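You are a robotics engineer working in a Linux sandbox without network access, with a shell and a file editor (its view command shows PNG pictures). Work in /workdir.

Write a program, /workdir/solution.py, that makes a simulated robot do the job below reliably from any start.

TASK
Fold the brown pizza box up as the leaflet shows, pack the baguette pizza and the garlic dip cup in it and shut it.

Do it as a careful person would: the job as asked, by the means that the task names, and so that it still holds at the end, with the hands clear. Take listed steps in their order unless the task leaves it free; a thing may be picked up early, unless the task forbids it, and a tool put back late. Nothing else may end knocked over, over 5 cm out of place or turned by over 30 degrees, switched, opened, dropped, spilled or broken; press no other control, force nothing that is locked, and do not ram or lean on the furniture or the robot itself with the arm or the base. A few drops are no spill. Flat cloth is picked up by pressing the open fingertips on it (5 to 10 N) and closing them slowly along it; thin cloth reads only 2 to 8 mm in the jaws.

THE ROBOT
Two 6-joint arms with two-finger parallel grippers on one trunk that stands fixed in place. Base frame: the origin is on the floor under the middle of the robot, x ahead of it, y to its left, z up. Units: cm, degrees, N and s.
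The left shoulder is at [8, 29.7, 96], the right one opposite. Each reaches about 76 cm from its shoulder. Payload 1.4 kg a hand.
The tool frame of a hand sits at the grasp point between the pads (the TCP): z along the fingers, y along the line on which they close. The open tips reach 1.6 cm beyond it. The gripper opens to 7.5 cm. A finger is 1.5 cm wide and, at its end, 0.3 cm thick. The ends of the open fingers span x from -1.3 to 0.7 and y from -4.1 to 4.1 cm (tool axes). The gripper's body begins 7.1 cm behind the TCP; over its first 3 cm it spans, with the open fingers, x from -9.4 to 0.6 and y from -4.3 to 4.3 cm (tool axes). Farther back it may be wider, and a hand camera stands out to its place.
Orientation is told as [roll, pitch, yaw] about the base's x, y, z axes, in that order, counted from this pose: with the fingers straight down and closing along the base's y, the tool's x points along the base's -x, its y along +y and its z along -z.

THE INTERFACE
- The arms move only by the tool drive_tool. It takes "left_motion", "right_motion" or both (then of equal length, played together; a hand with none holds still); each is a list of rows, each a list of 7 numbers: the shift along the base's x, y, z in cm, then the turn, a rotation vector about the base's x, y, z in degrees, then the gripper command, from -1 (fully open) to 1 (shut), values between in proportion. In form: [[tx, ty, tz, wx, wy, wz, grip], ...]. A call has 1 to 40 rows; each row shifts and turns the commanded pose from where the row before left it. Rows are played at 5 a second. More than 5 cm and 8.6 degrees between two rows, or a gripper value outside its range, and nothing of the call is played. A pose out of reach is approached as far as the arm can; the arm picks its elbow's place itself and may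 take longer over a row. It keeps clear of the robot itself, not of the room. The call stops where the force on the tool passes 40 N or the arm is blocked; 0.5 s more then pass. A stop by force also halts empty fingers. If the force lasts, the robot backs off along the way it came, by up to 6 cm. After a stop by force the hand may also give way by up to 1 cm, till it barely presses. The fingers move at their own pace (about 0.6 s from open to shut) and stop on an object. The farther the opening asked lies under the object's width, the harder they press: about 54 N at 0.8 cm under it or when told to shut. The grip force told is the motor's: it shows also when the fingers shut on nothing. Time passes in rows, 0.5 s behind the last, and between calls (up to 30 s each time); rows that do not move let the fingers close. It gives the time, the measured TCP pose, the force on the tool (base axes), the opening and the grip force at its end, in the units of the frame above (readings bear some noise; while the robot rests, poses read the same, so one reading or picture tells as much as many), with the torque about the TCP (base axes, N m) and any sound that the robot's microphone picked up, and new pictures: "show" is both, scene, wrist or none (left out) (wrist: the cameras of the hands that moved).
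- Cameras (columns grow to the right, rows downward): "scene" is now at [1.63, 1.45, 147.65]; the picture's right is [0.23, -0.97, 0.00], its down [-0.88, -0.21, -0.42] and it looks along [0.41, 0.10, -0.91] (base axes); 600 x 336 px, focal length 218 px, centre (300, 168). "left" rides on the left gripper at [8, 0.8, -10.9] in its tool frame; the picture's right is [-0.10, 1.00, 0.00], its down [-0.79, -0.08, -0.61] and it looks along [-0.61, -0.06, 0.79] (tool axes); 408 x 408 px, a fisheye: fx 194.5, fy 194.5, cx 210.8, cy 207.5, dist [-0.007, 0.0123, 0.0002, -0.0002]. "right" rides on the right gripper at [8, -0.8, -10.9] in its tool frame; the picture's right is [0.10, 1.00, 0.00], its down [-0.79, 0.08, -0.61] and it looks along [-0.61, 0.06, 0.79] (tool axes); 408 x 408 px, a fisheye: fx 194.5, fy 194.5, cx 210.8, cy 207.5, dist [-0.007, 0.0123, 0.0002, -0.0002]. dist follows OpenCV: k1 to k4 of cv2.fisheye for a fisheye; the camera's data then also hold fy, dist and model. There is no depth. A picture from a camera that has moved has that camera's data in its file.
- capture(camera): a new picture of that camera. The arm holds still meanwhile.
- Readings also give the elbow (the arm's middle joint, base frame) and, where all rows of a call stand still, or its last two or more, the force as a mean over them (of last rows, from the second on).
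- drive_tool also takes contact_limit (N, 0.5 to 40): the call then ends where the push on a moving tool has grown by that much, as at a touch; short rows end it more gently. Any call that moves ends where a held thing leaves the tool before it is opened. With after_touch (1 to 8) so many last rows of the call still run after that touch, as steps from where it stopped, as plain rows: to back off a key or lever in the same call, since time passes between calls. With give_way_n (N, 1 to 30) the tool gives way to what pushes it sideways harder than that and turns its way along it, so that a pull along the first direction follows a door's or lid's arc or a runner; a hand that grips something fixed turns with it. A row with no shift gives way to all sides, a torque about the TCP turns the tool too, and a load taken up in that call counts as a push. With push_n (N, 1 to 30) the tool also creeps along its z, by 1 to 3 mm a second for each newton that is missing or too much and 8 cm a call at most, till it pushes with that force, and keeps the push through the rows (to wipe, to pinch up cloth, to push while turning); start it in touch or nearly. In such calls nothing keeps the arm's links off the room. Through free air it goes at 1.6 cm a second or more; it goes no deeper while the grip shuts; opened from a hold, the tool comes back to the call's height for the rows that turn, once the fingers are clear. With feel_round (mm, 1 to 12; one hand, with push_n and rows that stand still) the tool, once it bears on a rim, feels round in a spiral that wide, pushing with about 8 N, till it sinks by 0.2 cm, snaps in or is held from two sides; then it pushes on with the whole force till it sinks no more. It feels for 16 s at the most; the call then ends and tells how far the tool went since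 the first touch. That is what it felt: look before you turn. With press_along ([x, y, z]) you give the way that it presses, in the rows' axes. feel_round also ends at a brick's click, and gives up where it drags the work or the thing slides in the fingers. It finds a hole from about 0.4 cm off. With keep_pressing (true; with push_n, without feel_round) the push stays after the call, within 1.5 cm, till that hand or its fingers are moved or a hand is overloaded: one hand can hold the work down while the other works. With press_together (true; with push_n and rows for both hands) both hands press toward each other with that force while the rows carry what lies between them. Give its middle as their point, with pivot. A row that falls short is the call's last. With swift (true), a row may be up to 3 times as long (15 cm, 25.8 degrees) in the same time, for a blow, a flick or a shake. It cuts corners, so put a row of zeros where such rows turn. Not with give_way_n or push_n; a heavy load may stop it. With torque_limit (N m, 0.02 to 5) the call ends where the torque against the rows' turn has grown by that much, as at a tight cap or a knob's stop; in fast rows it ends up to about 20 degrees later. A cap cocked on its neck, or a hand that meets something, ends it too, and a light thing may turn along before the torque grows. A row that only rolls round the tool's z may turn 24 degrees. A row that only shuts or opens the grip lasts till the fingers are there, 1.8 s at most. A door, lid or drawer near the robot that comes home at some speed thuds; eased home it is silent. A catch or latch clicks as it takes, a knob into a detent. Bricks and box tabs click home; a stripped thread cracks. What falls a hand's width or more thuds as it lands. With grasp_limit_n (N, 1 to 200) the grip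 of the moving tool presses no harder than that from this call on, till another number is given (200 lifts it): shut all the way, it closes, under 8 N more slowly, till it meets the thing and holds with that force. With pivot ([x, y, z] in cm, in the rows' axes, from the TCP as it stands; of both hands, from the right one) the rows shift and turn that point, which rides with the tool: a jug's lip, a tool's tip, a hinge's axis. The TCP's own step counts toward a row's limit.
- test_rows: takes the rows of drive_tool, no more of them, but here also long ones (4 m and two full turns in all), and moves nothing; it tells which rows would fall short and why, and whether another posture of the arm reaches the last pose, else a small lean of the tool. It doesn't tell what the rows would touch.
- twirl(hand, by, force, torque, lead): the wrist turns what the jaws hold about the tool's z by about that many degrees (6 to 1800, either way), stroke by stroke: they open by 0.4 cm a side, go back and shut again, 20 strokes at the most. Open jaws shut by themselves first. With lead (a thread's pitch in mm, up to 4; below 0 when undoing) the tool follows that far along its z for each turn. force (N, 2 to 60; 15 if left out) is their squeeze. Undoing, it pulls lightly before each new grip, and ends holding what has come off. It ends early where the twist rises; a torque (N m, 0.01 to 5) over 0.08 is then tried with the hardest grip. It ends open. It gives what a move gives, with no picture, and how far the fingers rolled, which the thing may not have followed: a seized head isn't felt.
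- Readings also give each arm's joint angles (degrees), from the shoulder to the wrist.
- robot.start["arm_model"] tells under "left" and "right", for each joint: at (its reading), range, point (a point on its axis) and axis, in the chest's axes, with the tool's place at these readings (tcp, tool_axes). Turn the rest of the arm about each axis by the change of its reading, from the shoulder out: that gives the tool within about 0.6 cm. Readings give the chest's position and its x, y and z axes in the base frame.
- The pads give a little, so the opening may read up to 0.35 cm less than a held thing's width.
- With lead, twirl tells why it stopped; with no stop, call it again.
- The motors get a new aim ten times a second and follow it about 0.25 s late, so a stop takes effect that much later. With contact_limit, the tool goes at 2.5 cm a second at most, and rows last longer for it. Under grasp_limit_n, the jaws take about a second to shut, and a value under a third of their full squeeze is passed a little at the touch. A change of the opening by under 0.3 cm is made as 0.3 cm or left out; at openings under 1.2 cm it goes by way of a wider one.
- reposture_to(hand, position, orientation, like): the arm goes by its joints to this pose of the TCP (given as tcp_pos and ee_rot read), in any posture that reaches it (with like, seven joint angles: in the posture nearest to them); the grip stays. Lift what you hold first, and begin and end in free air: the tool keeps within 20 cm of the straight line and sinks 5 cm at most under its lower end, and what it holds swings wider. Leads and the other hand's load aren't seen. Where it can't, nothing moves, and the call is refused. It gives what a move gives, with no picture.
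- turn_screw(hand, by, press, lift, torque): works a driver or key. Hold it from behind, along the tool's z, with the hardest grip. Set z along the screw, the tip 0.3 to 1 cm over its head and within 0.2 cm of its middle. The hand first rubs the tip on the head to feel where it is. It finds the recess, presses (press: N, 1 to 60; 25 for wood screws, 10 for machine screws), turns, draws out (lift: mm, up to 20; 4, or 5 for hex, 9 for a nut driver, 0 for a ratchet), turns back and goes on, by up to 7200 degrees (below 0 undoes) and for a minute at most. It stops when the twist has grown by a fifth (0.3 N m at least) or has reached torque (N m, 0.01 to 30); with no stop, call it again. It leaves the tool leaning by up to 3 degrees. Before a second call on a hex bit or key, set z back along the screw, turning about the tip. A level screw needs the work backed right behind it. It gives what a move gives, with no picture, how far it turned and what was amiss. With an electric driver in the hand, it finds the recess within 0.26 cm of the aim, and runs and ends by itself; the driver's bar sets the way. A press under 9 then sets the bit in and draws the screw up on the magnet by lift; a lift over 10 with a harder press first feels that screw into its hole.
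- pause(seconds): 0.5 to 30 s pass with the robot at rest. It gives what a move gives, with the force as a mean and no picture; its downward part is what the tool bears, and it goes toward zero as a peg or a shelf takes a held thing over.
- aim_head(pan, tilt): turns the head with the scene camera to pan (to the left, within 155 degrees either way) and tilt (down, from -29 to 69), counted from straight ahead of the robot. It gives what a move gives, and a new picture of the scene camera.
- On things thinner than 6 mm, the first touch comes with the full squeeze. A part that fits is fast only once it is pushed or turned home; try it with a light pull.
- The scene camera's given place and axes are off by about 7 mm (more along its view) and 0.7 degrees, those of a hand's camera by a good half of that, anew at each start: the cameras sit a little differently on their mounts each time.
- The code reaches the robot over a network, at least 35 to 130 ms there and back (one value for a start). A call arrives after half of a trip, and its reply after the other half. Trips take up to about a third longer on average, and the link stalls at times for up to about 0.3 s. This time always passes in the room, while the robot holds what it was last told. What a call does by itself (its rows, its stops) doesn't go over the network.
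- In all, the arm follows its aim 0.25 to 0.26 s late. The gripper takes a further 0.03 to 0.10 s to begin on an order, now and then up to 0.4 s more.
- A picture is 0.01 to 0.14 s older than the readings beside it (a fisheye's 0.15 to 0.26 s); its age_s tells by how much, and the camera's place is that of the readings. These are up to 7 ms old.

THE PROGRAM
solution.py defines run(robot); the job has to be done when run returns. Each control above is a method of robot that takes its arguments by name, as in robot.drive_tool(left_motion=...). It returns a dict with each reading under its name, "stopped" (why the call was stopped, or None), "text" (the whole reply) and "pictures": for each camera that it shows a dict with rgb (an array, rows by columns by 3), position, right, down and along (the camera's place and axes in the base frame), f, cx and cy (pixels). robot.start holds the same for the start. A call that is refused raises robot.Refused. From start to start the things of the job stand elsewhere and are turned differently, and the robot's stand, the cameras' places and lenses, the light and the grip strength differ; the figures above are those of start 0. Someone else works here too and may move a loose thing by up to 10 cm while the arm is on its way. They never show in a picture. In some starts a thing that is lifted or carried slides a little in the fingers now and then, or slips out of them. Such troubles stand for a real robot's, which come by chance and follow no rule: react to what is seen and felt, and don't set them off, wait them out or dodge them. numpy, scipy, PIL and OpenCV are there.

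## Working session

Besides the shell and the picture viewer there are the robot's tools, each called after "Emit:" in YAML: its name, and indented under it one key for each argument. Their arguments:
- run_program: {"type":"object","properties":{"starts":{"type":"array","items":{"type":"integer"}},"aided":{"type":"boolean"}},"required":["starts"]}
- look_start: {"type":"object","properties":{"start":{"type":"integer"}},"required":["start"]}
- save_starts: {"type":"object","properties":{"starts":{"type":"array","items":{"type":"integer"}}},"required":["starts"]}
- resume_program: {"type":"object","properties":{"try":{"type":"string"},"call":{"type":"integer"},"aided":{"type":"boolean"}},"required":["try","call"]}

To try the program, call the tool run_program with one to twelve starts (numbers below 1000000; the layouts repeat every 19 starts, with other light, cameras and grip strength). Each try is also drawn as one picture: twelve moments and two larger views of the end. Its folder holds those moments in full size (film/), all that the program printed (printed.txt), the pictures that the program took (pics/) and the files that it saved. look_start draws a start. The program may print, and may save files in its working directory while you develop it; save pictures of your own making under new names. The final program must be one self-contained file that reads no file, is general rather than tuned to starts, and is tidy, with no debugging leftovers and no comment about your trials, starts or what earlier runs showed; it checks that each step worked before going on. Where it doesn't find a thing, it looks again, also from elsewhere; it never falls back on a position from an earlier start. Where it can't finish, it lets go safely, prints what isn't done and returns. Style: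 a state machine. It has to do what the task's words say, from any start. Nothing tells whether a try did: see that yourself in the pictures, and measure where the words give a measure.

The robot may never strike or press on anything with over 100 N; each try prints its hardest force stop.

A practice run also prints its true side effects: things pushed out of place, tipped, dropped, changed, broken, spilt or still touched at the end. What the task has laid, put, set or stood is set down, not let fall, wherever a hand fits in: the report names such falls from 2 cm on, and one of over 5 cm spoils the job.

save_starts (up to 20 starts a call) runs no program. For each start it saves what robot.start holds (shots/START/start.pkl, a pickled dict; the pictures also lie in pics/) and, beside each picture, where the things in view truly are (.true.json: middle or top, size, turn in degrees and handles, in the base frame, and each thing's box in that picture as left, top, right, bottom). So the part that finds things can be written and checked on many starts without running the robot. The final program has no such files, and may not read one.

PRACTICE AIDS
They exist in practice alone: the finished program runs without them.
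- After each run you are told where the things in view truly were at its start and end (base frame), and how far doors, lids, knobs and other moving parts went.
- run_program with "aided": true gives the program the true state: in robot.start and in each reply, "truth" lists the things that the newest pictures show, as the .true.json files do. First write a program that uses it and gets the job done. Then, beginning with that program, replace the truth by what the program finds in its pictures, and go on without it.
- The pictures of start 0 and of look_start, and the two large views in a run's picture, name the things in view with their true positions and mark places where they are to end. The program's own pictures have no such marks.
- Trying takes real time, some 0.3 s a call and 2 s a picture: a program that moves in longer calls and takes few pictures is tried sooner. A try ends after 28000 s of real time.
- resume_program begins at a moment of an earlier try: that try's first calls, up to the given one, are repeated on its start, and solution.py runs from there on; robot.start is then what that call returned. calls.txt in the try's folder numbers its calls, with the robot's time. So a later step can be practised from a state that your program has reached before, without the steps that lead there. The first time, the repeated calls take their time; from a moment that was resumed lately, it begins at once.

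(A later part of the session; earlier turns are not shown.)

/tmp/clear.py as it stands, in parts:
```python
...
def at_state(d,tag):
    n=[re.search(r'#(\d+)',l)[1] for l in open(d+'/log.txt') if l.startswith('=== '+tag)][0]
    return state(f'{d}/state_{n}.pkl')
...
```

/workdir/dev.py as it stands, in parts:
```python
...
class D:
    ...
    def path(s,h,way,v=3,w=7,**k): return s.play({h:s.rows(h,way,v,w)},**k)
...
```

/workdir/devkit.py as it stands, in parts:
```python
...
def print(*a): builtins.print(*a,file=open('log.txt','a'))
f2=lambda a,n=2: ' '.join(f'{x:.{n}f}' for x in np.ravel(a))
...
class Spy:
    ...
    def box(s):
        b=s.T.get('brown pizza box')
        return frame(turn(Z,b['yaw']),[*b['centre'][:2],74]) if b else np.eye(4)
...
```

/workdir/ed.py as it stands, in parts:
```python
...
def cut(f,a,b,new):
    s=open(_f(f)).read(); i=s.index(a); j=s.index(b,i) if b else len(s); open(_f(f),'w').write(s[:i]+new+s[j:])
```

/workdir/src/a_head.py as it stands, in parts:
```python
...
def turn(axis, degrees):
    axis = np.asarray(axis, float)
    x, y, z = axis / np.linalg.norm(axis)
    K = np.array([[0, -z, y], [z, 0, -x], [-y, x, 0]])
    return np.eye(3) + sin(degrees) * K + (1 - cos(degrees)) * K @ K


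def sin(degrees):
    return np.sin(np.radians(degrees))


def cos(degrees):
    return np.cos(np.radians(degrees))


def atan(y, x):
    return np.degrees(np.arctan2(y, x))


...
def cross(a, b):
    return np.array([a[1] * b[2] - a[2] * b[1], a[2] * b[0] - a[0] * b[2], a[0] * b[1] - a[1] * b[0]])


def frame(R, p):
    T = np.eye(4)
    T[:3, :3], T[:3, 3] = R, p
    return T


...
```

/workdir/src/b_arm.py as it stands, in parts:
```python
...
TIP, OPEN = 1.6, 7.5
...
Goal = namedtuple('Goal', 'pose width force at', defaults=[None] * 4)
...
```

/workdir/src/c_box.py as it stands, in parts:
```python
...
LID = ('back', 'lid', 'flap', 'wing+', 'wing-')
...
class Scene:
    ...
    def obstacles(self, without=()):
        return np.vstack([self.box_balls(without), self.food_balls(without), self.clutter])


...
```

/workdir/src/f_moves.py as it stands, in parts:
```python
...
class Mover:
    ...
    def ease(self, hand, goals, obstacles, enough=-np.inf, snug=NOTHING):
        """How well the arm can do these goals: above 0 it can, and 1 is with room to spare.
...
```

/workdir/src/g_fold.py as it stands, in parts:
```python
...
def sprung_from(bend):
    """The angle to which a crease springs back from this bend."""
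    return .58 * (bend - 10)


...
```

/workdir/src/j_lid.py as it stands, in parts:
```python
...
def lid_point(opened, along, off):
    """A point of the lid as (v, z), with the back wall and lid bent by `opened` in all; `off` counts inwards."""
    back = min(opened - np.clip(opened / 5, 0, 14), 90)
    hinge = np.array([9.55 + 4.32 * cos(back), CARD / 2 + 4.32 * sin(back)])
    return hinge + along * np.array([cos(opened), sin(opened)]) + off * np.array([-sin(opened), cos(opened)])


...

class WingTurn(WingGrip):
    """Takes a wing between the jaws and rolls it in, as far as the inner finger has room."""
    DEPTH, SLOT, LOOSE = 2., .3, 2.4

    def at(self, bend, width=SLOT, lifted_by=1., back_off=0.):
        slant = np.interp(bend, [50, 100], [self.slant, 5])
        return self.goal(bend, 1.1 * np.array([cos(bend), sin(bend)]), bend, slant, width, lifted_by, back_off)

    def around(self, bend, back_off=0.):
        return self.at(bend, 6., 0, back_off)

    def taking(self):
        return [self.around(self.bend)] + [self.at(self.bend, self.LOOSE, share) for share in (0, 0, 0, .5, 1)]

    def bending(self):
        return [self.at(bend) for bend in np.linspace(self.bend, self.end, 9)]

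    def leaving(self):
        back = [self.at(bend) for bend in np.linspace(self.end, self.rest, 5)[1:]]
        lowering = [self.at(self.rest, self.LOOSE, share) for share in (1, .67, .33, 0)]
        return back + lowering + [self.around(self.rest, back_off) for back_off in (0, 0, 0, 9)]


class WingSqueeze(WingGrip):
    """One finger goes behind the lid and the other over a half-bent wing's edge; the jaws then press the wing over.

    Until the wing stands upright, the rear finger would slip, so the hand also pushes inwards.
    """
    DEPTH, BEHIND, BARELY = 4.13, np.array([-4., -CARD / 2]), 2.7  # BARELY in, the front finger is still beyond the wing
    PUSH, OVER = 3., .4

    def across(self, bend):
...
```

```bash
cd /workdir && cat src/f_moves.py src/m_work.py
```

```text
# ---------------------------------------------------------------- moving about

class Setback(Exception):
    """A step did not go as planned; the state machine looks again and retries."""


Option = namedtuple('Option', 'hand move cost')  # a move starts from hover(); outline() has goals that stand for all of it


def grip_axes(closing, lean=0., roll=0., flip=1):
    """Tool axes with the fingers down and closing along the level direction `closing`.

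    The hand then rolls about that direction and leans towards it; `flip` picks the camera's side.
    """
    along = unit(np.asarray(closing, float))
    aside = cross(Z, along)
    return turn(aside, lean) @ turn(along, roll) @ np.array([flip * aside, flip * along, -Z]).T


def lifted(pose, height):
    return frame(pose[:3, :3], pose[:3, 3] + height * Z)


def between(A, B, t):
    step = t * step_between(A, B)
    return frame(Rotation.from_rotvec(step[3:], degrees=True).as_matrix() @ A[:3, :3], A[:3, 3] + step[:3])


def hand_at(goal):
    return placed_balls(goal.pose, hand_balls(goal.width))


def taken_by(hand, goal):
    return np.vstack(arm_balls(hand, joints_of(hand, goal.pose), goal.width))


def swept(option):
    """Spheres over all that the arm takes up during a move."""
    return np.vstack([taken_by(option.hand, goal) for goal in option.move.outline()])


class Viewpoint:
    """The open hand's camera looks along `sight` at a target, just beyond the fingertips."""

    def __init__(self, target, distance, sight, yaw):
        R = turn(cross(-Z, sight) + 1e-6 * X, np.degrees(np.arccos(-sight[2]))) @ turn(Z, yaw) @ FINGERS_DOWN @ turn(Y, 10)
        self.pose = frame(R, target - distance * sight - R @ CAMERA_AT)

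    def outline(self):
        return [Goal(self.pose, OPEN)]


class Mover:
    """Judges poses and takes a hand through free air."""
    PARKED = {'left': np.array([50., -10, 100, 70, 0, 0]), 'right': np.array([-50., -10, 100, 70, 0, 0])}
    PACE = np.array([3, 3, 4, 6, 6, 8])  # joint steps of a route
    ARCHES = ((0, 0, 0), (0, 0, 3), (0, 0, 6), (5, 0, 4), (0, 5, 3), (0, 0, 10), (0, 9, 5), (8, 0, 10), (-8, 0, 10), (0, 14, 8),
              (0, 0, 15), (-6, 10, 14), (0, 0, 20), (-12, 0, 20), (-6, 0, 26))  # ahead, to the arm's own side and up

    def __init__(self, body, scene):
        self.body, self.scene = body, scene
        self.busy = set()

    def clearance(self, hand, q, width, obstacles):
        """Free space round the arm; the fingers may come down to the table."""
        balls = np.vstack(arm_balls(hand, q, width))
        bulky = balls[balls[:, 3] > 1]
        return min(gap(balls, obstacles), (bulky[:, 2] - bulky[:, 3]).min() - self.scene.table)

    def ease(self, hand, goals, obstacles, enough=-np.inf, snug=NOTHING):
        """How well the arm can do these goals: above 0 it can, and 1 is with room to spare.

        The fingers may come close to what is `snug`.
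        """
        arm, worst = self.body.arms[hand], 1.
        for goal in goals:
            free = arm.command(goal.pose)
            loaded = free if goal.force is None else arm.command(goal.pose, goal.force, goal.at)
            worst = min(worst, (leeway(free) - 1) / 12, (leeway(loaded) - 1) / 12, (23 - abs(loaded - free).max()) / 3)
            if worst > enough:
                q = joints_of(hand, goal.pose)
                worst = min(worst, (self.clearance(hand, q, goal.width, obstacles) - .3) / 1.5,
                            4 * gap(arm_balls(hand, q, goal.width)[0], snug),
                            body_gap(hand, free, goal.width) / 1.5, body_gap(hand, loaded, goal.width) / 1.5)
            if worst <= enough:
                break
        return worst

    def choose(self, options, obstacles, snug=NOTHING, least=0.):
        """The option with the most ease less its cost, or None where none can be done."""
        best, best_score = None, -np.inf
        taken = np.vstack([obstacles] + [self.body.balls(hand) + [0, 0, 0, 1] for hand in self.busy])
        for option in sorted(options, key=lambda option: option.cost):
            if 1 - option.cost <= best_score:
                break
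            ease = self.ease(option.hand, option.move.outline(), taken, max(best_score + option.cost, least), snug)
            if ease > least and ease - option.cost > best_score:
                best, best_score = option, ease - option.cost
        return best

    def way(self, hand, pose):
        """How many steps the arm is from a pose."""
        return abs((joints_of(hand, pose) - joints_of(hand, self.body.aim[hand])) / self.PACE).max()

    def _arches(self, hand, start, end):
        """Routes of joint angles from start to end, the lowest first."""
        for out, aside, rise in self.ARCHES:
            corners = [start]
            for q in (start, end) if rise else ():
                high = joints_of(hand, frame(np.eye(3), [out, aside * np.sign(SHOULDER[hand][1]), rise]) @ links_of(hand, q).tool)
                high[2], high[3] = max(high[2], FORE_BEND + 12), np.clip(high[3], -85, 85)
                corners.append(high)
            corners.append(end)
            yield [a + (b - a) * t for a, b in zip(corners, corners[1:])
                   for t in np.linspace(0, 1, int((abs(b - a) / self.PACE).max()) + 2)[1:]]

    def _route(self, hand, start, end, width, obstacles, wary):
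        """The poses of the lowest arch that is clear. It may be as tight as its ends only near them, if that can be had."""
        @cache
        def margins(q):
            pose = links_of(hand, q).tool
            return pose, np.array([self.clearance(hand, q, width, obstacles), pose[2, 3] - self.scene.table,
                                   body_gap(hand, self.body.arms[hand].command(pose), width)])

        def clear(q, room, growth):
            pose, has = margins(q)
            near_ends = [tight - .3 + growth * np.linalg.norm((pose - at)[:3, 3])
                         for at, tight in map(margins, (tuple(start), tuple(end)))]
            return (has >= np.min([(room, 6, .5 + wary), *near_ends], 0)).all()

        routes = [[tuple(q) for q in route] for route in self._arches(hand, start, end)]
        for room, growth in ((3, .4), (3, .1), (3, 0), (2, 0), (1.3, 0)):
            for route in routes:
                if all(clear(q, room, growth) for q in route):
                    return [margins(q)[0] for q in route]
        return None

    def travel(self, hand, pose, width=None, may_shoo=True):
        """Takes the hand through free air to a pose, moving the other arm aside if it is idle and in the way."""
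        body, end = self.body, joints_of(hand, pose)
        may_shoo = may_shoo and other(hand) not in self.busy
        for attempt in range(4):
            obstacles = np.vstack([self.scene.obstacles(), body.balls(other(hand))])
            span = max(body.width(hand), width or 0)
            route = None
            if gap(np.vstack(arm_balls(hand, end, span)), body.balls(other(hand))) > (5 if may_shoo else .3):
                route = self._route(hand, body.joints(hand), end, span, obstacles, attempt)
            if route is None and may_shoo:
                self.park(other(hand))
                may_shoo = False
                continue
            if route is None:
                raise Setback('no free way for the %s hand' % hand)
            if body.move(hand, *[Goal(step, width) for step in route], speed=4.5, spin=8.4, wait=2) and not body.strayed(hand):
                return
        raise Setback('the %s hand does not get to its place' % hand)

    def make_way(self, option):
        """Parks the other arm if it is idle and near to what this move takes up."""
        idle = other(option.hand)
        if idle not in self.busy and gap(swept(option), self.body.balls(idle)) < 5:
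            self.park(idle)

    def park(self, hand):
        pose = links_of(hand, self.PARKED[hand]).tool
        if self.way(hand, pose) > 2:
            self.travel(hand, pose, may_shoo=False)


# ---------------------------------------------------------------- holding and sliding the box

def tip_goal(R, tip, force=None, width=0.):
    return Goal(frame(R, tip - TIP * R[:, 2]), width, force, tip)


class Press:
    """The lowest edge of the shut fingertips bears with a force on a spot of the box."""

    def __init__(self, box, R, spot, force):
        self.box, self.R, self.spot, self.force = box, R, spot, force
        end = SHUT_FINGERS[:8] @ R.T
        self.edge = end[end[:, 2] < end[:, 2].min() + .15].mean(0)

    def goal(self, lift=0., force=None):
        return tip_goal(self.R, place(self.box, self.spot) - self.edge + lift * Z, force)

    def bearing(self, pose):
        """Where on the box a hand in this pose bears."""
        return place(inverse(self.box), place(pose, [0, 0, TIP]) + self.edge)

    def hover(self):
        return self.goal(6)

    def landing(self):
        return [self.goal(1), self.goal(), self.goal(force=self.force)]

    def leaving(self):
        return [self.goal(), self.hover()]

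    def outline(self):
        return [self.hover(), self.landing()[-1]]


class Slide:
    """Both open fingertips press on the box's floor and draw it over the table.

    They can turn it only while it glides, so a short way with much turn is lengthened by loops.
    """
    PRESS, DRAG, LOOP = 17., .35, 1.5

    def __init__(self, start, end, spot, yaw, roll, spread):
        self.spread, self.grip = spread, frame(grip_axes(turn(Z, yaw) @ Y, 0, roll), [*spot, CARD])
        shift, spin = apart(start, end)
        self.loops = min(int(np.ceil(max(.6 * spin - shift - 1.5, 0) / 9)), 3)
        lag = np.clip(step_between(start, end)[5], -3, 3)
        self.start, self.end = start @ self.grip, end @ self.grip @ frame(turn(self.grip[2, :3], lag), 0 * Z)

    def tips(self, t):
        phase = 360 * self.loops * t
        return frame(np.eye(3), self.LOOP * np.array([1 - cos(phase), sin(phase), 0])) @ between(self.start, self.end, t)

    def goal(self, t, press=0., drag=0., lift=0.):
        tips, way = lifted(self.tips(t), lift), (self.tips(t + .005) - self.tips(t - .005))[:3, 3] * 100
        return tip_goal(tips[:3, :3], tips[:3, 3], press * (drag * way / max(np.linalg.norm(way), 1) - Z), self.spread)

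    def box_at(self, t):
        return self.tips(t) @ inverse(self.grip)

    def hover(self):
        return self.goal(0, lift=6.5)

    def landing(self):
        return [self.goal(0, lift=1), self.goal(0), self.goal(0, self.PRESS)]

    def drawing(self):
        return [self.goal(t, self.PRESS, self.DRAG) for t in np.linspace(0, 1, 9 + 12 * self.loops)]

    def leaving(self):
        return [self.goal(1, self.PRESS / 2), self.goal(1), self.goal(1, lift=6.5)]

    def outline(self):
        return [self.hover(), *self.drawing()[::4], self.leaving()[-1]]


# ---------------------------------------------------------------- working by sight

def slanted(azimuth, slant):
    return np.array([sin(slant) * cos(azimuth), sin(slant) * sin(azimuth), -cos(slant)])


class Worker:
    """The skills that the steps of the job share: looking, holding, sliding the box and carrying food."""

    def __init__(self, robot):
        self.body, self.scene = Body(robot), Scene()
        self.sight, self.mover = Sight(self.body, self.scene), Mover(self.body, self.scene)
        self.holding = {}

    # Looking

    def look(self, camera):
        shot = self.sight.shoot(camera)
        return shot if self.sight.observe(shot) else None

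    def sees_box(self, hand):
        return bool(self.look(hand) or self.look('scene'))

    def view(self, hands, target, distance, sights, yaws=range(-90, 91, 30)):
        """Takes a hand to where it sees the target along one of the sights, each given with its cost."""
        options = [Option(hand, view, cost + self.mover.way(hand, view.pose) / 60 + abs(yaw - np.mean(yaws)) / 400)
                   for sight, cost in sights for yaw in yaws for view in [Viewpoint(target, distance, sight, yaw)]
                   for hand in hands if hand not in self.mover.busy and view.pose[2, 3] > self.scene.table + 5]
        option = self.mover.choose(options, self.scene.obstacles() + [0, 0, 0, 1.5])
        if option:
            self.mover.travel(option.hand, option.move.pose, OPEN)
        return option

    def inspect(self, *names, within=2., hands=HANDS):
        """Measures folds, from other places too if one picture leaves them in doubt."""
        used = []
        for _ in range(2 + len(names)):
            name = max(names, key=self.sight.spread)
            if self.sight.spread(name) < within:
                return
            target = place(self.scene.box @ panel_frames(self.scene.angles)[name], SCATTER[name].mean(0))
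            sights = [-Z] + [slanted(azimuth, slant) for azimuth in range(0, 360, 45) for slant in (20, 40)]
            marks = np.array([self.sight.telling(target - 23 * sight, name) for sight in sights])
            repeats = np.array([sum(np.linalg.norm(sight - s) < .4 for n, s in used if n == name) for sight in sights])
            costs = 1 - marks / marks.max() + repeats / 2
            option = self.view(hands, target, 23, list(zip(sights, costs)))
            if option is None:
                break
            used.append((name, option.move.pose[:3, :3] @ turn(Y, -10)[:, 2]))
            self.look(option.hand)
        if max(map(self.sight.spread, names)) > 2 * within:
            self.sight.may_bend(20, **{name: 1})
            raise Setback('cannot see how the %s stands' % name)

    def approach(self, option):
        """Goes to hover over the box and takes its bearings from there; tells whether the box is still in its place."""
        before, hand, goal = self.scene.box, option.hand, option.move.hover()
        self.mover.make_way(option)
        self.mover.travel(hand, goal.pose, goal.width)
        if not self.sees_box(hand):
            raise Setback('the box is not where it was')
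        return self.near_enough(before, self.scene.box, 1.25)

    def spot_food(self, shot):
        """Notes the food that a picture of the whole bench shows in a new place."""
        scene, eye = self.scene, self.sight.camera(shot)[:3, 3]
        for name in set(FOOD) - (scene.packed & set(scene.food)):
            known = scene.food.get(name)
            pose = find_food(self.sight, shot, name, scene.table + CARD * (name in scene.packed))
            if pose is None or known is not None and behind(shot.hiding, eye, place(pose, FOOD[name].balls[:, :3]), 1.5).any():
                continue
            if known is None or cdist(Layout.spine(name, known), Layout.spine(name, pose)).min(1).max() > 2:
                scene.food[name] = pose

    def find_closely(self, name):
        """Measures a food from above with a hand's camera."""
        for attempt in range(3):
            if attempt or name not in self.scene.food:
                self.scene.food.pop(name, None)
                for hand in HANDS:
                    self.mover.park(hand)
                self.body.aim_head(*HEAD_VIEWS[attempt])
                self.spot_food(self.sight.shoot('scene'))
            if name in self.scene.food:
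                spot = self.scene.food[name][:3, 3]
                sights = [(-Z, 0)] + [(slanted(azimuth, slant), slant / 80)
                                      for azimuth in range(-90, 91, 45) for slant in (20, 40)]
                option = self.view(HANDS, spot, 25, sights)
                if option and self.see_food(option.hand, name) is not None:
                    return self.scene.food[name]
        raise Setback('the %s is not in sight' % name)

    def see_food(self, hand, name, held=False):
        """Looks for a food round its last known pose."""
        scene, shot = self.scene, self.sight.shoot(hand)
        self.sight.observe(shot, span=0)
        near = scene.food[name]
        pose = find_food(self.sight, shot, name, near[2, 3] if held else scene.table + CARD * over_floor(scene.box, near), near)
        if pose is not None:
            ray = unit(pose[:3, 3] - self.sight.camera(shot)[:3, 3])
            away = unit(ray * [1, 1, 0])
            farther = (pose - near)[:3, 3] @ away
            if abs(farther) < 2:  # a flat view tells the distance badly
                pose[:3, 3] -= farther * max(1 - (ray[2] / .6) ** 2, 0) * away
            scene.food[name] = pose
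        return pose

    # Holding the box

    def own_side(self, hand):
        """The ways from the box to this hand's end of it and to its shoulder."""
        box = self.scene.box
        return [(1 if hand == 'left' else -1) * box[:3, 1], unit((SHOULDER[hand] - box[:3, 3]) * [1, 1, 0])]

    def plan_hold(self, hand, spots, force, avoid, least, leans=(20, 35), without=()):
        """A way to hold the box down at one of the spots that keeps off the spheres `avoid`."""
        presses = [(Press(self.scene.box, R, spot, force), cost + .1 * k)
                   for k, spot in enumerate(spots) for R, cost in free_axes(self.own_side(hand), leans)]
        options = [Option(hand, press, cost + max(3 - room, 0) / 2) for press, cost in presses
                   for room in [gap(taken_by(hand, press.landing()[-1]), avoid)] if room > .8]
        return self.mover.choose(options, self.scene.obstacles(without), least=least)

    def hold(self, option):
        """Puts a hand on the box; tells whether the box was still in its place for that."""
        hand, press = option.hand, option.move
        if not self.approach(option):
            return False
        press.box, self.holding[hand] = self.scene.box, press
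        self.mover.busy.add(hand)
        self.body.move(hand, press.hover(), press.landing()[0], speed=2.5)
        if not self.body.move(hand, *press.landing()[1:], speed=.7, wait=1):
            raise Setback('the %s hand cannot hold the box down' % hand)
        if self.body.pose(hand)[2, 3] < press.goal().pose[2, 3] - 1.5:
            raise Setback('the %s hand has slipped off the box' % hand)
        return True

    def reseat(self, hand):
        """Sets a holding hand down anew if it has come to rest beside its spot."""
        press = self.holding[hand]
        spot = press.spot
        for _ in range(2):
            off = (press.bearing(self.body.pose(hand)) - spot) * [1, 1, 0]
            if abs(off[1]) < .25:
                return
            self.body.move(hand, press.goal(), press.goal(1))
            press.spot = press.spot - off
            self.body.move(hand, *press.landing(), speed=.7, wait=1)

    def set_up(self, planner):
        """Plans a move with a hold, puts the one hand on the box and the other over its place; gives the move's option."""
        for _ in range(4):
            option, hold = self.planned(planner)
            if self.hold(hold) and self.approach(option):
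                return option
            self.let_go()
        raise Setback('the box does not stay in its place')

    def let_go(self, hands=HANDS):
        for hand in filter(self.holding.get, hands):
            self.body.move(hand, *self.holding.pop(hand).leaving())
            self.mover.busy.discard(hand)

    # Placing the box

    def plan_slide(self, station):
        scene = self.scene
        aboard = np.vstack([scene.box_balls(), scene.food_balls(scene.loose())])
        lid = scene.box_balls(set(PANELS) - set(LID))
        spots = [(0, 4), (0, 0), (3, 4), (-3, 4)]
        if scene.packed:
            spots = [(u, v) for u in (0, 3, -3, 5.5, -5.5) for v in (4, 0, -3, -5.5, 6)]
        slides = [(Slide(scene.box, station, (u, v), yaw, roll, spread),
                   abs(roll) / 60 + abs(v - 4) / 30 + abs(u) / 15 + (OPEN - spread) / 5)
                  for u, v in spots for yaw in range(-120, 121, 30) for roll in (0, 15, -15, 30) for spread in (OPEN, 3.5)]
        options = [Option(hand, slide, cost) for slide, cost in slides if gap(hand_at(slide.goal(0)), aboard) > .4
                   for hand in HANDS if all(gap(taken_by(hand, goal), lid) > 1.5 for goal in (slide.hover(), slide.goal(0)))]
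        return self.mover.choose(options, np.vstack([scene.food_balls(scene.packed), scene.clutter]))

    @staticmethod
    def near_enough(box, station, slack=1.):
        shift, spin = apart(box, station)
        return shift < 1.2 * slack and spin < 3.5 * slack

    def slide(self, station):
        """Draws the box to a station, after taking the food out of its way."""
        for _ in range(4):
            shift, spin = apart(self.scene.box, station)
            self.clear(station)
            if self.near_enough(self.scene.box, station):
                return
            option = self.plan_slide(station) or self.plan_slide(between(self.scene.box, station, .5))
            if option is None:
                raise Setback('cannot slide the box')
            hand, slide = option.hand, option.move
            if not self.approach(option):
                continue
            slide.start = self.scene.box @ slide.grip
            self.body.move(hand, slide.landing()[0], speed=2.5)
            if self.body.move(hand, *slide.landing()[1:], speed=.7, wait=1):
                self.body.move(hand, *slide.drawing(), speed=1, spin=2, wait=2)
            self.body.move(hand, *slide.leaving(), wait=1)
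            self.sight.box_may_move(1 + shift / 10, 2 + spin / 5, slide.box_at(1))
            if not self.look('scene') and not self.look(hand):
                raise Setback('lost sight of the box')
            self.look(hand)

    def stations(self, count=180):
        """Places for the box, the nearest to its present one first."""
        here = self.scene.box
        return Layout(self.scene).stations(np.r_[here[:2, 3], atan(here[1, 0], here[0, 0])], count)

    def tend_bench(self):
        """Makes room again if somebody has moved the box or the food."""
        self.spot_food(self.sight.shoot('scene'))
        layout = Layout(self.scene)
        if layout.in_the_way(self.scene.box, 1.5) or layout.borne(self.scene.box) < -.5:
            for station in self.stations()[:1]:
                self.slide(station)

    def station_for(self, planner, least, count):
        """One of the `count` nearest places at which the planner finds a move with that ease."""
        here = self.scene.box
        try:
            for self.scene.box in self.stations(count)[::count // 60]:
                if not self.near_enough(here, self.scene.box, 1.4) and planner(least):
                    return self.scene.box
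            return None
        finally:
            self.scene.box = here

    def planned(self, planner):
        """The planner's choice; if the arms cannot do it here, the box is first slid to where they can."""
        self.tend_bench()
        for _ in range(3):
            plan = planner(0.)
            if plan:
                return plan
            station = self.station_for(planner, .35, 180)
            station = self.station_for(planner, .05, 600) if station is None else station
            if station is None:
                break
            self.slide(station)
        raise Setback('the arms cannot reach for the next move')

    # Carrying food

    def clear(self, station):
        """Sets aside the food that is in the way of the work at this station."""
        for _ in range(4):
            for name in Layout(self.scene).in_the_way(station):
                self.find_closely(name)
            moves = Layout(self.scene).clearing(station)[1]
            if not moves:
                return
            self.bring(*moves[0])

    def plan_carry(self, name, places):
        """The best way to take a food to one of the places, each given with its cost."""
        scene, start = self.scene, self.scene.food[name]
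        snug = np.vstack([scene.box_balls(), scene.food_balls([name])])
        ends = [(end, cost + apart(start, end)[1] / 400) for pose, cost in places[:12] + places[12::len(places) // 12 + 1]
                for yaw in range(0, 360, 180 if name == 'baguette' else 30) for end in [pose @ frame(turn(Z, yaw), 0 * Z)]]
        options = [Option(hand, Carry(name, start, end, grasp), cost + extra) for hand in HANDS for grasp, cost in grasps(name)
                   if self.mover.ease(hand, [Goal(start @ grasp, OPEN)], scene.clutter, 0, snug) > 0 for end, extra in ends]
        return self.mover.choose(options, scene.clutter, snug)

    def bring(self, name, places):
        """Carries a food to one of the places or, if no one grip does for that, nearer."""
        option = self.plan_carry(name, places) or self.plan_carry(name, Layout(self.scene).nearer(name))
        if option is None:
            raise Setback('no way to carry the ' + name)
        self.mover.make_way(option)
        self.pick(option.hand, name, option.move)
        self.put(option.hand, name, option.move)

    def pick(self, hand, name, carry):
        self.mover.travel(hand, carry.hover().pose, OPEN)
        seen = self.see_food(hand, name)
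        if seen is None or apart(carry.start, seen)[0] > 2 or apart(carry.start, seen)[1] > 12:
            raise Setback('the %s has been moved' % name)
        carry.start = seen
        self.body.move(hand, carry.hover(), carry.at(seen, OPEN, 2.5))
        if not self.body.move(hand, carry.taking(), speed=.8, wait=1):
            raise Setback('the fingers do not get round the ' + name)
        self.body.move(hand, Goal(width=carry.food.grip), wait=12, grasp_limit_n=carry.food.squeeze)
        for _ in range(3):
            if self.body.width(hand) > carry.food.grip + .65:  # the fingertips drag on the table
                carry.grasp = lifted(carry.grasp, .4)
                self.body.move(hand, carry.at(seen, carry.food.grip), wait=12, grasp_limit_n=carry.food.squeeze)
        self.check_held(hand, name)

    def put(self, hand, name, carry):
        """Sets the held food down at the carry's end or, if it cannot get there or the box has gone from there, where it lay."""
        scene, body, box, grasp = self.scene, self.body, self.scene.box, carry.grasp
        width, squeeze = body.width(hand), body.squeeze(hand)
        for end in (carry.end, carry.end, carry.end, carry.start, carry.start):
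            packing = over_floor(box, end)
            carry = Carry(name, body.pose(hand) @ inverse(carry.grasp), end, carry.grasp)
            arrived = body.move(hand, *carry.carrying(scene.obstacles([name])), speed=1.5, spin=6, wait=2)
            self.check_held(hand, name)
            if body.squeeze(hand) < .6 * squeeze or body.width(hand) < width - .15:
                carry.grasp = lifted(grasp, Carry.SAG)  # it has slid down, and must not be pressed on to the floor
            scene.food[name] = held = body.pose(hand) @ inverse(carry.grasp)
            if arrived and (not packing or self.sees_box(hand) and self.near_enough(box, scene.box, 1.25)):
                break
        seen = self.see_food(hand, name, held=True)  # it may have slid along the fingers
        if seen is not None and apart(held, seen)[0] < 4:
            carry.grasp = inverse(seen) @ body.pose(hand)
        body.move(hand, carry.at(carry.end, lift=held[2, 3] - carry.end[2, 3]), carry.setting(), speed=.8, wait=2)
        body.move(hand, *carry.leaving(), wait=1)
        scene.food[name] = carry.end
        self.see_food(hand, name)

    def check_held(self, hand, name):
        if self.body.squeeze(hand) < .6 or self.body.width(hand) > FOOD[name].width + .3:
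            self.body.move(hand, Goal(width=OPEN), wait=4)
            del self.scene.food[name]
            raise Setback('the %s is not in the fingers' % name)

    # Leaving off

    def withdraw(self):
        """Lifts both hands off the work and takes them out of the way."""
        self.let_go()
        for hand in HANDS:
            pose = self.body.pose(hand)
            if pose[2, 3] < self.scene.table + 10:
                self.body.move(hand, Goal(lifted(pose, self.scene.table + 10 - pose[2, 3])), wait=2)
        for hand in HANDS * 2:  # one may be in the other's way at first
            with suppress(Setback):
                self.mover.park(hand)
```

```bash
cd /workdir && cat /tmp/reach6.py; echo ------; cat /tmp/clear.py; echo -----; cat src/g_fold.py | head -60; cat ed.py; cat S
```

```text
import sys; sys.path.insert(0,'/tmp')
from clear import *
job=at_state('runs/088_start89','pack'); sc=job.scene; sc.clutter=NOTHING; sc.food={}
job.body.arms['left'].errors=Arm.USUAL.copy()
sc.angles.update({'wing+':0,'wing-':0,'flap':12,'back':32,'lid':8})
A=(30,40,50,60,70,80,90,100)
def pose(side,flip,a,turned,slant,r=2.2):
    slope=0 if flip>0 else 42
    leading=np.array([.6*flip-2*sin(slope),0,TIP-2*cos(slope)])
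    ray,tilt=np.array([side*cos(turned),0,sin(turned)]),slope+slant
    z,x=-cos(tilt)*Y-sin(tilt)*ray,flip*(sin(tilt)*Y-cos(tilt)*ray)
    R=turn(X,a)@np.array([x,cross(z,x),z]).T
    return sc.box@frame(R,[side*(8.58+r*cos(turned)),*lid_point(a,16,r*sin(turned))]-R@leading)
for x in (38,42,46):
  for y in (9,15,20):
    row=[]
    for yaw in (-6,2,10,18):
        sc.box=frame(turn(Z,yaw),[x,y,74]); obst=sc.obstacles(LID); r=[]
        for slant in (18,25):
            E=[min(job.mover.ease('left',[Goal(pose(-1,1,a,148,slant),1.)],obst),1)*10 for a in A]
            r.append(''.join('.' if e<=0 else str(min(int(e),9)) for e in E))
        row.append(f'yaw {yaw}: '+' '.join(r))
    print(x,y,' | '.join(row))
sc.box=frame(turn(Z,2),[42,15,74])
for a in A: print(a,f2(joints_of('left',pose(-1,1,a,148,25)),0))
------
import sys; sys.path.insert(0,'/workdir'); sys.path.insert(0,'/tmp')
from off import *
import re
def at_state(d,tag):
    n=[re.search(r'#(\d+)',l)[1] for l in open(d+'/log.txt') if l.startswith('=== '+tag)][0]
    return state(f'{d}/state_{n}.pkl')
import off
DENSE={n:off._scatter(PANELS[n].outline,.15) for n in LID[1:]}
def finger_gap(P,width,s):
    """signed distance-ish of tool-frame points to finger s"""
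    up=TIP-P[:,2]; y=s*P[:,1]-width/2
    return np.max([-up,up-7,P[:,0]-.6,(-.6-.9*up-P[:,0])*cos(42),-y,(y-.3-.28*up)*cos(15.6)],0)-CARD/2
def gaps(sc,goal,opened,**ang):
    back=min(opened-np.clip(opened/5,0,14),90); fr=panel_frames({**sc.angles,'back':back,'lid':opened-back,**ang}); out=[]
    for s in (1,-1):
        g={n:finger_gap(place(inverse(goal.pose)@sc.box@fr[n],DENSE[n]),goal.width,s).min() for n in DENSE}
        out.append(' '.join(f'{n[:5]}={v:.2f}' for n,v in g.items() if v<1.2))
    return f'w{goal.width:.1f} y+[{out[0]}] y-[{out[1]}]'
if __name__=='__main__':
    job=at_state('runs/088_start89','pack'); sc=job.scene; sc.angles.update({'wing+':0,'wing-':0,'flap':12,'back':32,'lid':8})
    for wing,raised in (('wing+',78),('wing-',62)):
        sc.angles[wing]=0
        m=WingTurn(sc,wing,108,raised,-18); print(wing,'TURN')
        for b in (8,4,2,0): print(' around',b,gaps(sc,m.around(b),40))
        for o in (40,55,raised): print(' carry',o,gaps(sc,m.carrying(o),o))
        for b in (0,30,60,90,108): print(' bend',b,gaps(sc,m.at(raised,b,.5),raised,**{wing:b}))
        for o in (raised,55,40): print(' lower',o,gaps(sc,m.at(o,47,m.LOOSE),o,**{wing:57}))
        for b in (0,2,4,8): print(' out',b,gaps(sc,m.at(40,47,5.5,b),40,**{wing:57}))
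        sc.angles[wing]=57
        for slant in (0,-12):
            m=WingSqueeze(sc,wing,152,raised,slant); print(wing,'SQUEEZE',slant)
            for b in (8,4,2,0): print(' around',b,gaps(sc,m.around(b),40))
            for o in (40,55,raised): print(' carry',o,gaps(sc,m.carrying(o),o))
            for b in (57,90,120,152): print(' bend',b,f'{m.across(b)[0]:.0f}',gaps(sc,m.at(raised,b,m.across(b)[1]),raised,**{wing:b}))
            for b in (0,2,4,8): print(' out',b,gaps(sc,m.at(40,82,OPEN,.6,b),40,**{wing:85}))
        sc.angles[wing]=85
-----

# ---------------------------------------------------------------- creasing a flap that lies on the table

Flap = namedtuple('Flap', 'middle outward length spread panels')
FLAPS = {'inner': Flap((0, -14.2), (0, -1), 4.33, 1.9, ('top', 'inner')),
         'flap': Flap((0, 32.), (0, 1), 3.35, 3, ('flap',))}
for _s, _tag in ((1, '+'), (-1, '-')):
    FLAPS['side' + _tag] = Flap((9.05 * _s, 0), (_s, 0), 4.3, 3.5, ('side' + _tag,))
    FLAPS['wing' + _tag] = Flap((8.58 * _s, 23.5), (_s, 0), 3.35, 3, ('wing' + _tag,))


def sprung_from(bend):
    """The angle to which a crease springs back from this bend."""
    return .58 * (bend - 10)


class Stroke:
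    """One bend of a flap by one hand.

    The inner fingertip pins the card to the table behind the crease. The outer finger takes the
    flap's edge, and the hand leans inwards about the inner tip while the jaws close. A flat flap
    is lifted by friction alone, so it takes a few strokes, each from the bend that the last one left.
    """

    def __init__(self, box, flap, bend, goal, along, roll, flip, effort=1., most_lean=28.):
        self.length, self.bend, self.roll, self.flip, self.most_lean = flap.length, bend, roll, flip, most_lean
        self.effort, self.choices = effort, (along, roll, flip, effort)
        self.out = box[:3, :3] @ [*flap.outward, 0]
        self.crease = place(box, [*flap.middle, CARD]) + along * cross(Z, self.out)
        self.flat = bend < 11
        stiff = bend < 4.5 and len(flap.panels) == 1
        self.inset = 1. if stiff else min(6.9 - self.length * cos(bend), self.length * (.8 if bend < 44 else 1.3))
        self.inset = min(self.inset, 2.3) if self.flat else self.inset
        self.lean, self.skew = (-atan(CARD, self.length + self.inset) if self.flat else 0.), 0.
        self.end = min(goal, 30. if stiff else 60. if bend < 18 else 110. if bend < 44 else
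                       132. if self.inset < self.length + .5 else 180.)
        self.squeeze = 15. if stiff else 12.
        self.tip = self.crease - self.inset * self.out
        self.last = self.lean, self.start_width()

    def goal(self, lean, width, lift=0., down=0., inward=0., share=0., opening=None):
        """The hand with its inner tip `lift` over its place; the press acts at `share` of the way to the outer tip."""
        R = grip_axes(self.out, -lean - self.skew, self.roll, self.flip)
        across, at = self.flip * R[:, 1], self.tip + lift * Z
        return Goal(frame(R, at + across * width / 2 - TIP * R[:, 2]), width if opening is None else opening,
                    -self.effort * (down * Z + inward * self.out), at + share * width * across)

    def anchor(self, pose, width):
        """Counts on from where the inner tip has come down; two tips down also tell the hand's true lean."""
        self.tip = place(pose, [0, -self.flip * width / 2, TIP])
        self.inset = (self.crease - self.tip) @ self.out
        if self.flat:
            self.skew = np.clip(atan(self.flip * pose[2, 1], 1) + atan(CARD, width), -3, 3)

    def feel(self, pose, width):
        """With the edge between the jaws, their width tells how far the inner tip is from the crease."""
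        self.tip = place(pose, [0, -self.flip * width / 2, TIP])
        self.inset = width + .1 - self.length * cos(self.bend)

    def gain(self):
import glob as _g
def _f(f): return _g.glob('src/'+f+'*')[0]
def sub(f,a,b,n=1):
    s=open(_f(f)).read(); assert s.count(a)>=1,(f,a); open(_f(f),'w').write(s.replace(a,b) if n==0 else s.replace(a,b,n))
def cut(f,a,b,new):
    s=open(_f(f)).read(); i=s.index(a); j=s.index(b,i) if b else len(s); open(_f(f),'w').write(s[:i]+new+s[j:])
#!/usr/bin/env python3
import sys,glob,re,os
run=sys.argv[1] if len(sys.argv)>1 else sorted(os.listdir('runs'))[-1][:3]
for d in sorted(glob.glob(f'runs/{run}_*'),key=lambda s:int(s.split('start')[1])):
    L=open(d+'/log.txt').read().split('\n'); out=[]; sliding=False; n=0; e=0
    for l in L:
        if l.startswith('SLIDE'): sliding=True
        if l.startswith('  slid '): sliding=False
        n+=l.startswith('STROKE'); e+=l.startswith('EAR')
        if l.startswith('==='):
            sliding=False
            if n: out.append(f'{n}s'); n=0
        elif re.match(r'[a-z_]+: ',l) or l.startswith(('CRASH','Not done')): out.append('\n    '+l[:230])
        elif l.startswith('END'): out.append('\n    '+re.sub(r' (side|fear|bear|front|top|inner)\S*','',l))
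        elif 'box moved' in l and not sliding:
            v=[abs(float(x)) for x in l.split()[3:]]
            if max(v[:2])>1.5 or v[2]>5: out.append('['+l.strip()+']')
        elif ' ! ' in l and 'heard: click' not in l and 'held thing' not in l: out.append('['+l.strip()[:60]+']')
    print(d[5:],' '.join(out))
```

View /workdir/start0/pics/000_scene.png

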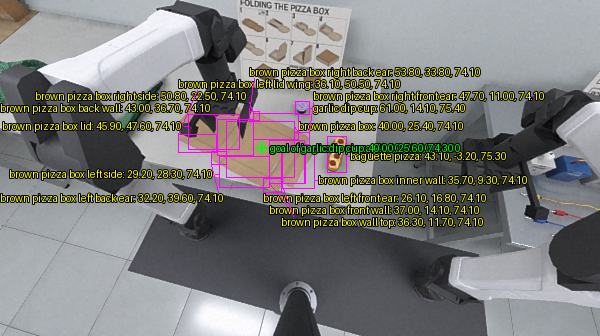

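```bash
cd /workdir && cp -r src old/src_095 && cat > /tmp/e1.py <<'EOF'
from ed import *
s=open('src/j_lid.py').read()
i=s.index('class WingTurn(WingGrip)'); j=s.index('class WingSqueeze(WingGrip)')
new='''class WingTurn:
    """Pinches a wing of the raised lid by its upper corner and rolls it in, from the angle `first` to `end`.

    The fingers point down the crease, but their edge keeps off it by `slants`, so that the inner one has room in
    the narrowing fold. The wrist may have its own room only if the lid is carried along to the angle `steep`.
    """
    CORNER, DEPTH, WIDE = 16.2, 2., 6.  # where along the lid the wing is taken, how deep, and with what opening

    def __init__(self, scene, wing, flip, first, end, steep, slants):
        self.box, self.opened, self.bend = scene.box, scene.opened(), scene.angles[wing]
        self.side, self.flip = 1 if wing[-1] == '+' else -1, flip
        self.first, self.end, self.steep, self.slants = first, end, steep, slants
        self.rest = max(sprung_from(end) + 6, self.bend)
        self.radius = np.interp(end, [105, 148], [1.2, 2.2])

    def goal(self, turned, width=0., lag=0., back_off=0.):
        """The jaws' plane stands like a wing that is bent by `turned`; they are centred on one that is bent `lag` less."""
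        opened, slant = (np.interp(turned, [self.first, self.end], ends) for ends in ((self.opened, self.steep), self.slants))
        slope = 0 if self.flip > 0 else 42  # the fingers have a straight edge and a sloping one
        edge = np.array([.6 * self.flip - self.DEPTH * sin(slope), 0, TIP - self.DEPTH * cos(slope)])
        ray, outside = (np.array([self.side * cos(angle), 0, sin(angle)]) for angle in (turned, turned - 90))
        z, x = -cos(slope + slant) * Y - sin(slope + slant) * ray, self.flip * (sin(slope + slant) * Y - cos(slope + slant) * ray)
        R = np.array([x, cross(z, x), z]).T
        at = (self.radius + back_off * sin(max(slant, 0))) * ray + 2.2 * sin(lag) * outside + back_off * Y
        lid = frame(turn(X, opened), [self.side * 8.58, *lid_point(opened, self.CORNER, 0)])
        return Goal(self.box @ lid @ frame(R, at - R @ edge), width)

    def hover(self):
        return self.goal(self.first, self.WIDE, self.first - self.bend, 9)

    def taking(self):
        return [self.goal(self.first, self.WIDE, self.first - self.bend, back_off) for back_off in (4, 0)]

    def gripping(self):
        return self.goal(self.first, self.WIDE, (self.first - self.bend) / 2)

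    def bending(self):
        return [self.goal(turned) for turned in np.linspace(self.first, self.end, 9)]

    def easing(self):
        return [self.goal(turned) for turned in np.linspace(self.end, max(self.rest, self.first), 6)[1:]]

    def leaving(self):
        turned = max(self.rest, self.first)
        lid = self.goal(turned, self.WIDE, turned - self.rest)
        return [lid, self.goal(turned, self.WIDE, turned - self.rest, 9)]

    def outline(self):
        return [self.hover(), self.taking()[-1], *self.bending()[::-2], self.leaving()[-1]]


'''
open('src/j_lid.py','w').write(s[:i]+new+s[j:])
EOF
python3 /tmp/e1.py; cat off.py | head -30
```

```text
import glob,sys,time,json,pickle
exec(''.join(open(f).read() for f in sorted(glob.glob('src/*.py'))))
f2=lambda a,n=2: ' '.join(f'{x:.{n}f}' for x in np.ravel(a))
class R:
    start=pickle.load(open('shots/0/start.pkl','rb'))
def load(f,when='after'):
    d=pickle.load(open(f,'rb')); b=Body(R); sc=Scene(); S=Sight(b,sc); S.mounts=d['mounts']
    S.state,S.doubt,S.postures=d['before']; sc.food=d['food']
    if when=='after': S.state=d['after']
    S._publish(); return S,Shot(View(d['camera'],d['pic']),*d['rest']),d
def grid(ims,cols,name='view/a.png'):
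    H=max(i.shape[0] for i in ims);W=max(i.shape[1] for i in ims)
    ims=[np.pad(np.uint8(i),((0,H-i.shape[0]+2),(0,W-i.shape[1]+2),(0,0))) for i in ims]
    while len(ims)%cols: ims.append(ims[0]*0)
    cv2.imwrite(name,np.vstack([np.hstack(ims[i:i+cols]) for i in range(0,len(ims),cols)])[...,::-1])
def overlay(S,sh,d,state=None,scale=2.2,half=110,at=None):
    state=S.state if state is None else state
    panel,_,outer,px,nm=S._edges(sh,state); im=d['pic']['rgb']; im=np.clip(im*(215/np.percentile(im,90)),0,255).astype(np.uint8)
    c=np.int32(sh.view.project(S.camera(sh,state),place(S._box(state),at))) if at is not None else np.array([210,125])
    c=np.clip(c,half,np.array(im.shape[1::-1])-half); o=c-half
    im=cv2.resize(im[o[1]:o[1]+2*half,o[0]:o[0]+2*half],None,fx=scale,fy=scale,interpolation=cv2.INTER_CUBIC)
    for p,k in zip(px,outer): cv2.circle(im,tuple(np.int32((p-o+.5)*scale)),1,(0,0,255) if k else (255,0,0),-1)
    return np.ascontiguousarray(im[::-1,::-1]) if sh.view.camera!='scene' else im
def with_truth(S,d):
    x=S.state.copy()
    for n,a in d['ang'].items(): x[4+HINGES.index(n)]=a
    return x
def state(f):
    import builtins; builtins.CLASSES=globals()
    n,ang,T,tag,job=pickle.load(open(f,'rb')); job.body.reading=R.start; vars(job.scene).setdefault('packed',set(getattr(job,'packed',()))); return job
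```

```bash
cd /workdir && cat > /tmp/e2.py <<'EOF'
from ed import *
cut('j_','    def goal(self, turned, width=0., lag=0., back_off=0.):','class WingSqueeze','''    def goal(self, turned, opened, width=0., lag=0., back_off=0.):
        """The jaws' plane stands like a wing that is bent by `turned`; they are centred on one that is bent `lag` less."""
        slant = np.interp(turned, [max(self.first, 50), self.end], self.slants)
        slope = 0 if self.flip > 0 else 42  # the fingers have a straight edge and a sloping one
        edge = np.array([.6 * self.flip - self.DEPTH * sin(slope), 0, TIP - self.DEPTH * cos(slope)])
        ray, outside = (np.array([self.side * cos(angle), 0, sin(angle)]) for angle in (turned, turned - 90))
        z, x = -cos(slope + slant) * Y - sin(slope + slant) * ray, self.flip * (sin(slope + slant) * Y - cos(slope + slant) * ray)
        R = np.array([x, cross(z, x), z]).T
        at = (self.radius + back_off * sin(max(slant, 0))) * ray + 2.2 * sin(lag) * outside + back_off * Y
        lid = frame(turn(X, opened), [self.side * 8.58, *lid_point(opened, self.CORNER, 0)])
        return Goal(self.box @ lid @ frame(R, at - R @ edge), width)

    def around(self, bend, back_off=0.):
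        turned = max(bend, self.first)
        return self.goal(turned, self.opened, self.WIDE, turned - bend, back_off)

    def hover(self):
        return self.around(self.bend, 9)

    def taking(self):
        return [self.around(self.bend, 4), self.around(self.bend),
                self.goal(self.first, self.opened, self.WIDE, (self.first - self.bend) / 2)]

    def bending(self):
        return [self.goal(*angles) for angles in np.linspace((self.first, self.opened), (self.end, self.steep), 9)]

    def easing(self):
        return [self.goal(*angles) for angles in np.linspace((self.end, self.steep), (max(self.rest, self.first), self.opened), 6)]

    def leaving(self):
        return [self.around(self.rest), self.around(self.rest, 9)]

    def outline(self):
        return [*self.bending()[::-2], self.hover(), self.taking()[1], *self.leaving()]


''')
EOF
python3 /tmp/e2.py
cat > /tmp/reach7.py <<'EOF'
import sys; sys.path.insert(0,'/tmp')
from clear import *
import itertools
def best(job,wing,bend,flip,firsts,ends,slants,steeps=(0,30,45,60,70,80,90)):
    sc=job.scene; sc.angles[wing]=bend; obst=sc.obstacles(LID); out=[]
    for end in ends:
        b=(-1,)
        for f,st,sl in itertools.product(firsts,steeps,slants):
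            m=WingTurn(sc,wing,flip,f,end,st or sc.opened(),sl)
            e=job.mover.ease('left',m.outline(),obst,b[0])
            if e>b[0]+.02: b=(e,f,st,sl)
        out.append(f'{end}: '+(f'{b[0]:.1f} f{b[1]} L{b[2]} s{b[3][0]},{b[3][1]}' if b[0]>-1 else '-'))
    return ' | '.join(out)
if __name__=='__main__':
  for s in (82,83,84,85,86,87,89,90,91,92,96,97):
    job=at_state(f'runs/088_start{s}','crease_lid'); sc=job.scene
    sc.angles.update({'wing+':0,'wing-':0,'flap':12,'back':33,'lid':10})
    print(s,f2([*sc.box[:2,3],atan(sc.box[1,0],sc.box[0,0])],0))
    print('  +1',best(job,'wing+',0,1,(0,15,30),(105,120),((-18,5),(-8,5),(5,5))))
    print('  +2',best(job,'wing+',58,-1,(60,75,90),(148,),((20,20),(28,28))))
    print('  -1',best(job,'wing-',0,-1,(0,15,30),(105,120,135,148),((-18,5),(-8,5),(5,5),(5,18))))
    print('  -2',best(job,'wing-',68,1,(70,85,100),(135,148),((5,25),(25,25))))
EOF
time python3 /tmp/reach7.py
```

```text
82 41 17 3
  +1 105: - | 120: -
  +2 148: -0.2 f90 L0 s28,28
  -1 105: 1.0 f30 L0 s-8,5 | 120: 0.8 f30 L30 s5,18 | 135: -0.4 f0 L0 s-18,5 | 148: -
  -2 135: -0.5 f100 L0 s25,25 | 148: -0.5 f100 L60 s25,25
83 39 17 2
  +1 105: - | 120: -
  +2 148: 0.3 f90 L0 s28,28
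  -1 105: 1.0 f30 L0 s-8,5 | 120: 0.8 f30 L30 s-8,5 | 135: -0.2 f15 L0 s-18,5 | 148: -1.0 f0 L0 s-18,5
  -2 135: -0.4 f100 L0 s25,25 | 148: -0.5 f100 L0 s25,25
84 39 14 2
  +1 105: - | 120: -
  +2 148: 0.2 f90 L0 s20,20
  -1 105: 1.0 f30 L0 s-18,5 | 120: 1.0 f30 L30 s-18,5 | 135: -0.0 f15 L30 s-18,5 | 148: -0.9 f0 L0 s-18,5
  -2 135: -0.3 f100 L0 s25,25 | 148: -0.3 f100 L0 s25,25
85 41 13 0
  +1 105: - | 120: -
  +2 148: 0.3 f90 L0 s28,28
  -1 105: 1.0 f15 L0 s-18,5 | 120: 1.0 f15 L0 s-18,5 | 135: 0.2 f15 L0 s-18,5 | 148: -0.6 f15 L0 s-18,5
  -2 135: 0.1 f100 L0 s25,25 | 148: 0.1 f100 L0 s25,25
86 39 15 5
  +1 105: - | 120: -
  +2 148: 0.6 f90 L0 s20,20
  -1 105: 1.0 f15 L0 s-18,5 | 120: 1.0 f30 L0 s-18,5 | 135: 0.4 f15 L30 s-18,5 | 148: -0.4 f0 L0 s-18,5
  -2 135: -0.0 f100 L0 s25,25 | 148: -0.0 f100 L0 s25,25
87 38 9 11
  +1 105: - | 120: -
  +2 148: 0.4 f90 L0 s20,20
  -1 105: - | 120: - | 135: - | 148: -
  -2 135: 0.5 f85 L0 s25,25 | 148: 0.4 f85 L0 s25,25
89 40 14 1
  +1 105: - | 120: -
  +2 148: 0.3 f90 L0 s28,28
  -1 105: 1.0 f15 L0 s-18,5 | 120: 1.0 f15 L0 s-18,5 | 135: 0.1 f15 L0 s-18,5 | 148: -0.7 f0 L0 s-18,5
  -2 135: -0.0 f100 L0 s25,25 | 148: -0.1 f100 L0 s25,25
90 40 14 2
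  +1 105: - | 120: -
  +2 148: 0.6 f90 L0 s20,20
  -1 105: 1.0 f15 L0 s-18,5 | 120: 1.0 f15 L0 s-18,5 | 135: 0.4 f15 L30 s-18,5 | 148: -0.4 f0 L0 s-18,5
  -2 135: 0.1 f100 L0 s25,25 | 148: 0.1 f100 L0 s25,25
91 39 21 14
  +1 105: - | 120: -
  +2 148: 0.3 f90 L0 s20,20
  -1 105: -0.0 f0 L0 s-18,5 | 120: -0.2 f0 L0 s-18,5 | 135: -0.4 f0 L0 s-18,5 | 148: -0.8 f0 L0 s-18,5
  -2 135: -0.4 f100 L0 s25,25 | 148: -0.5 f100 L0 s25,25
92 40 16 6
  +1 105: - | 120: -
  +2 148: -0.0 f90 L0 s28,28
  -1 105: 1.0 f15 L0 s-8,5 | 120: 0.8 f15 L30 s-8,5 | 135: -0.3 f0 L0 s-18,5 | 148: -
  -2 135: -0.4 f100 L0 s25,25 | 148: -0.4 f100 L0 s25,25
96 40 15 3
  +1 105: - | 120: -
  +2 148: -0.2 f90 L0 s28,28
  -1 105: 1.0 f30 L0 s-8,5 | 120: 0.7 f15 L30 s-8,5 | 135: -0.4 f0 L0 s-18,5 | 148: -
  -2 135: -0.5 f100 L0 s25,25 | 148: -0.5 f100 L0 s25,25
97 40 16 5
  +1 105: - | 120: -
  +2 148: 0.3 f90 L0 s28,28
  -1 105: 1.0 f30 L0 s-18,5 | 120: 1.0 f30 L30 s-18,5 | 135: -0.0 f0 L0 s-18,5 | 148: -0.8 f0 L0 s-18,5
  -2 135: -0.2 f100 L0 s25,25 | 148: -0.2 f100 L0 s25,25
real	0m21.260s
user	0m21.343s
sys	0m0.052s
```

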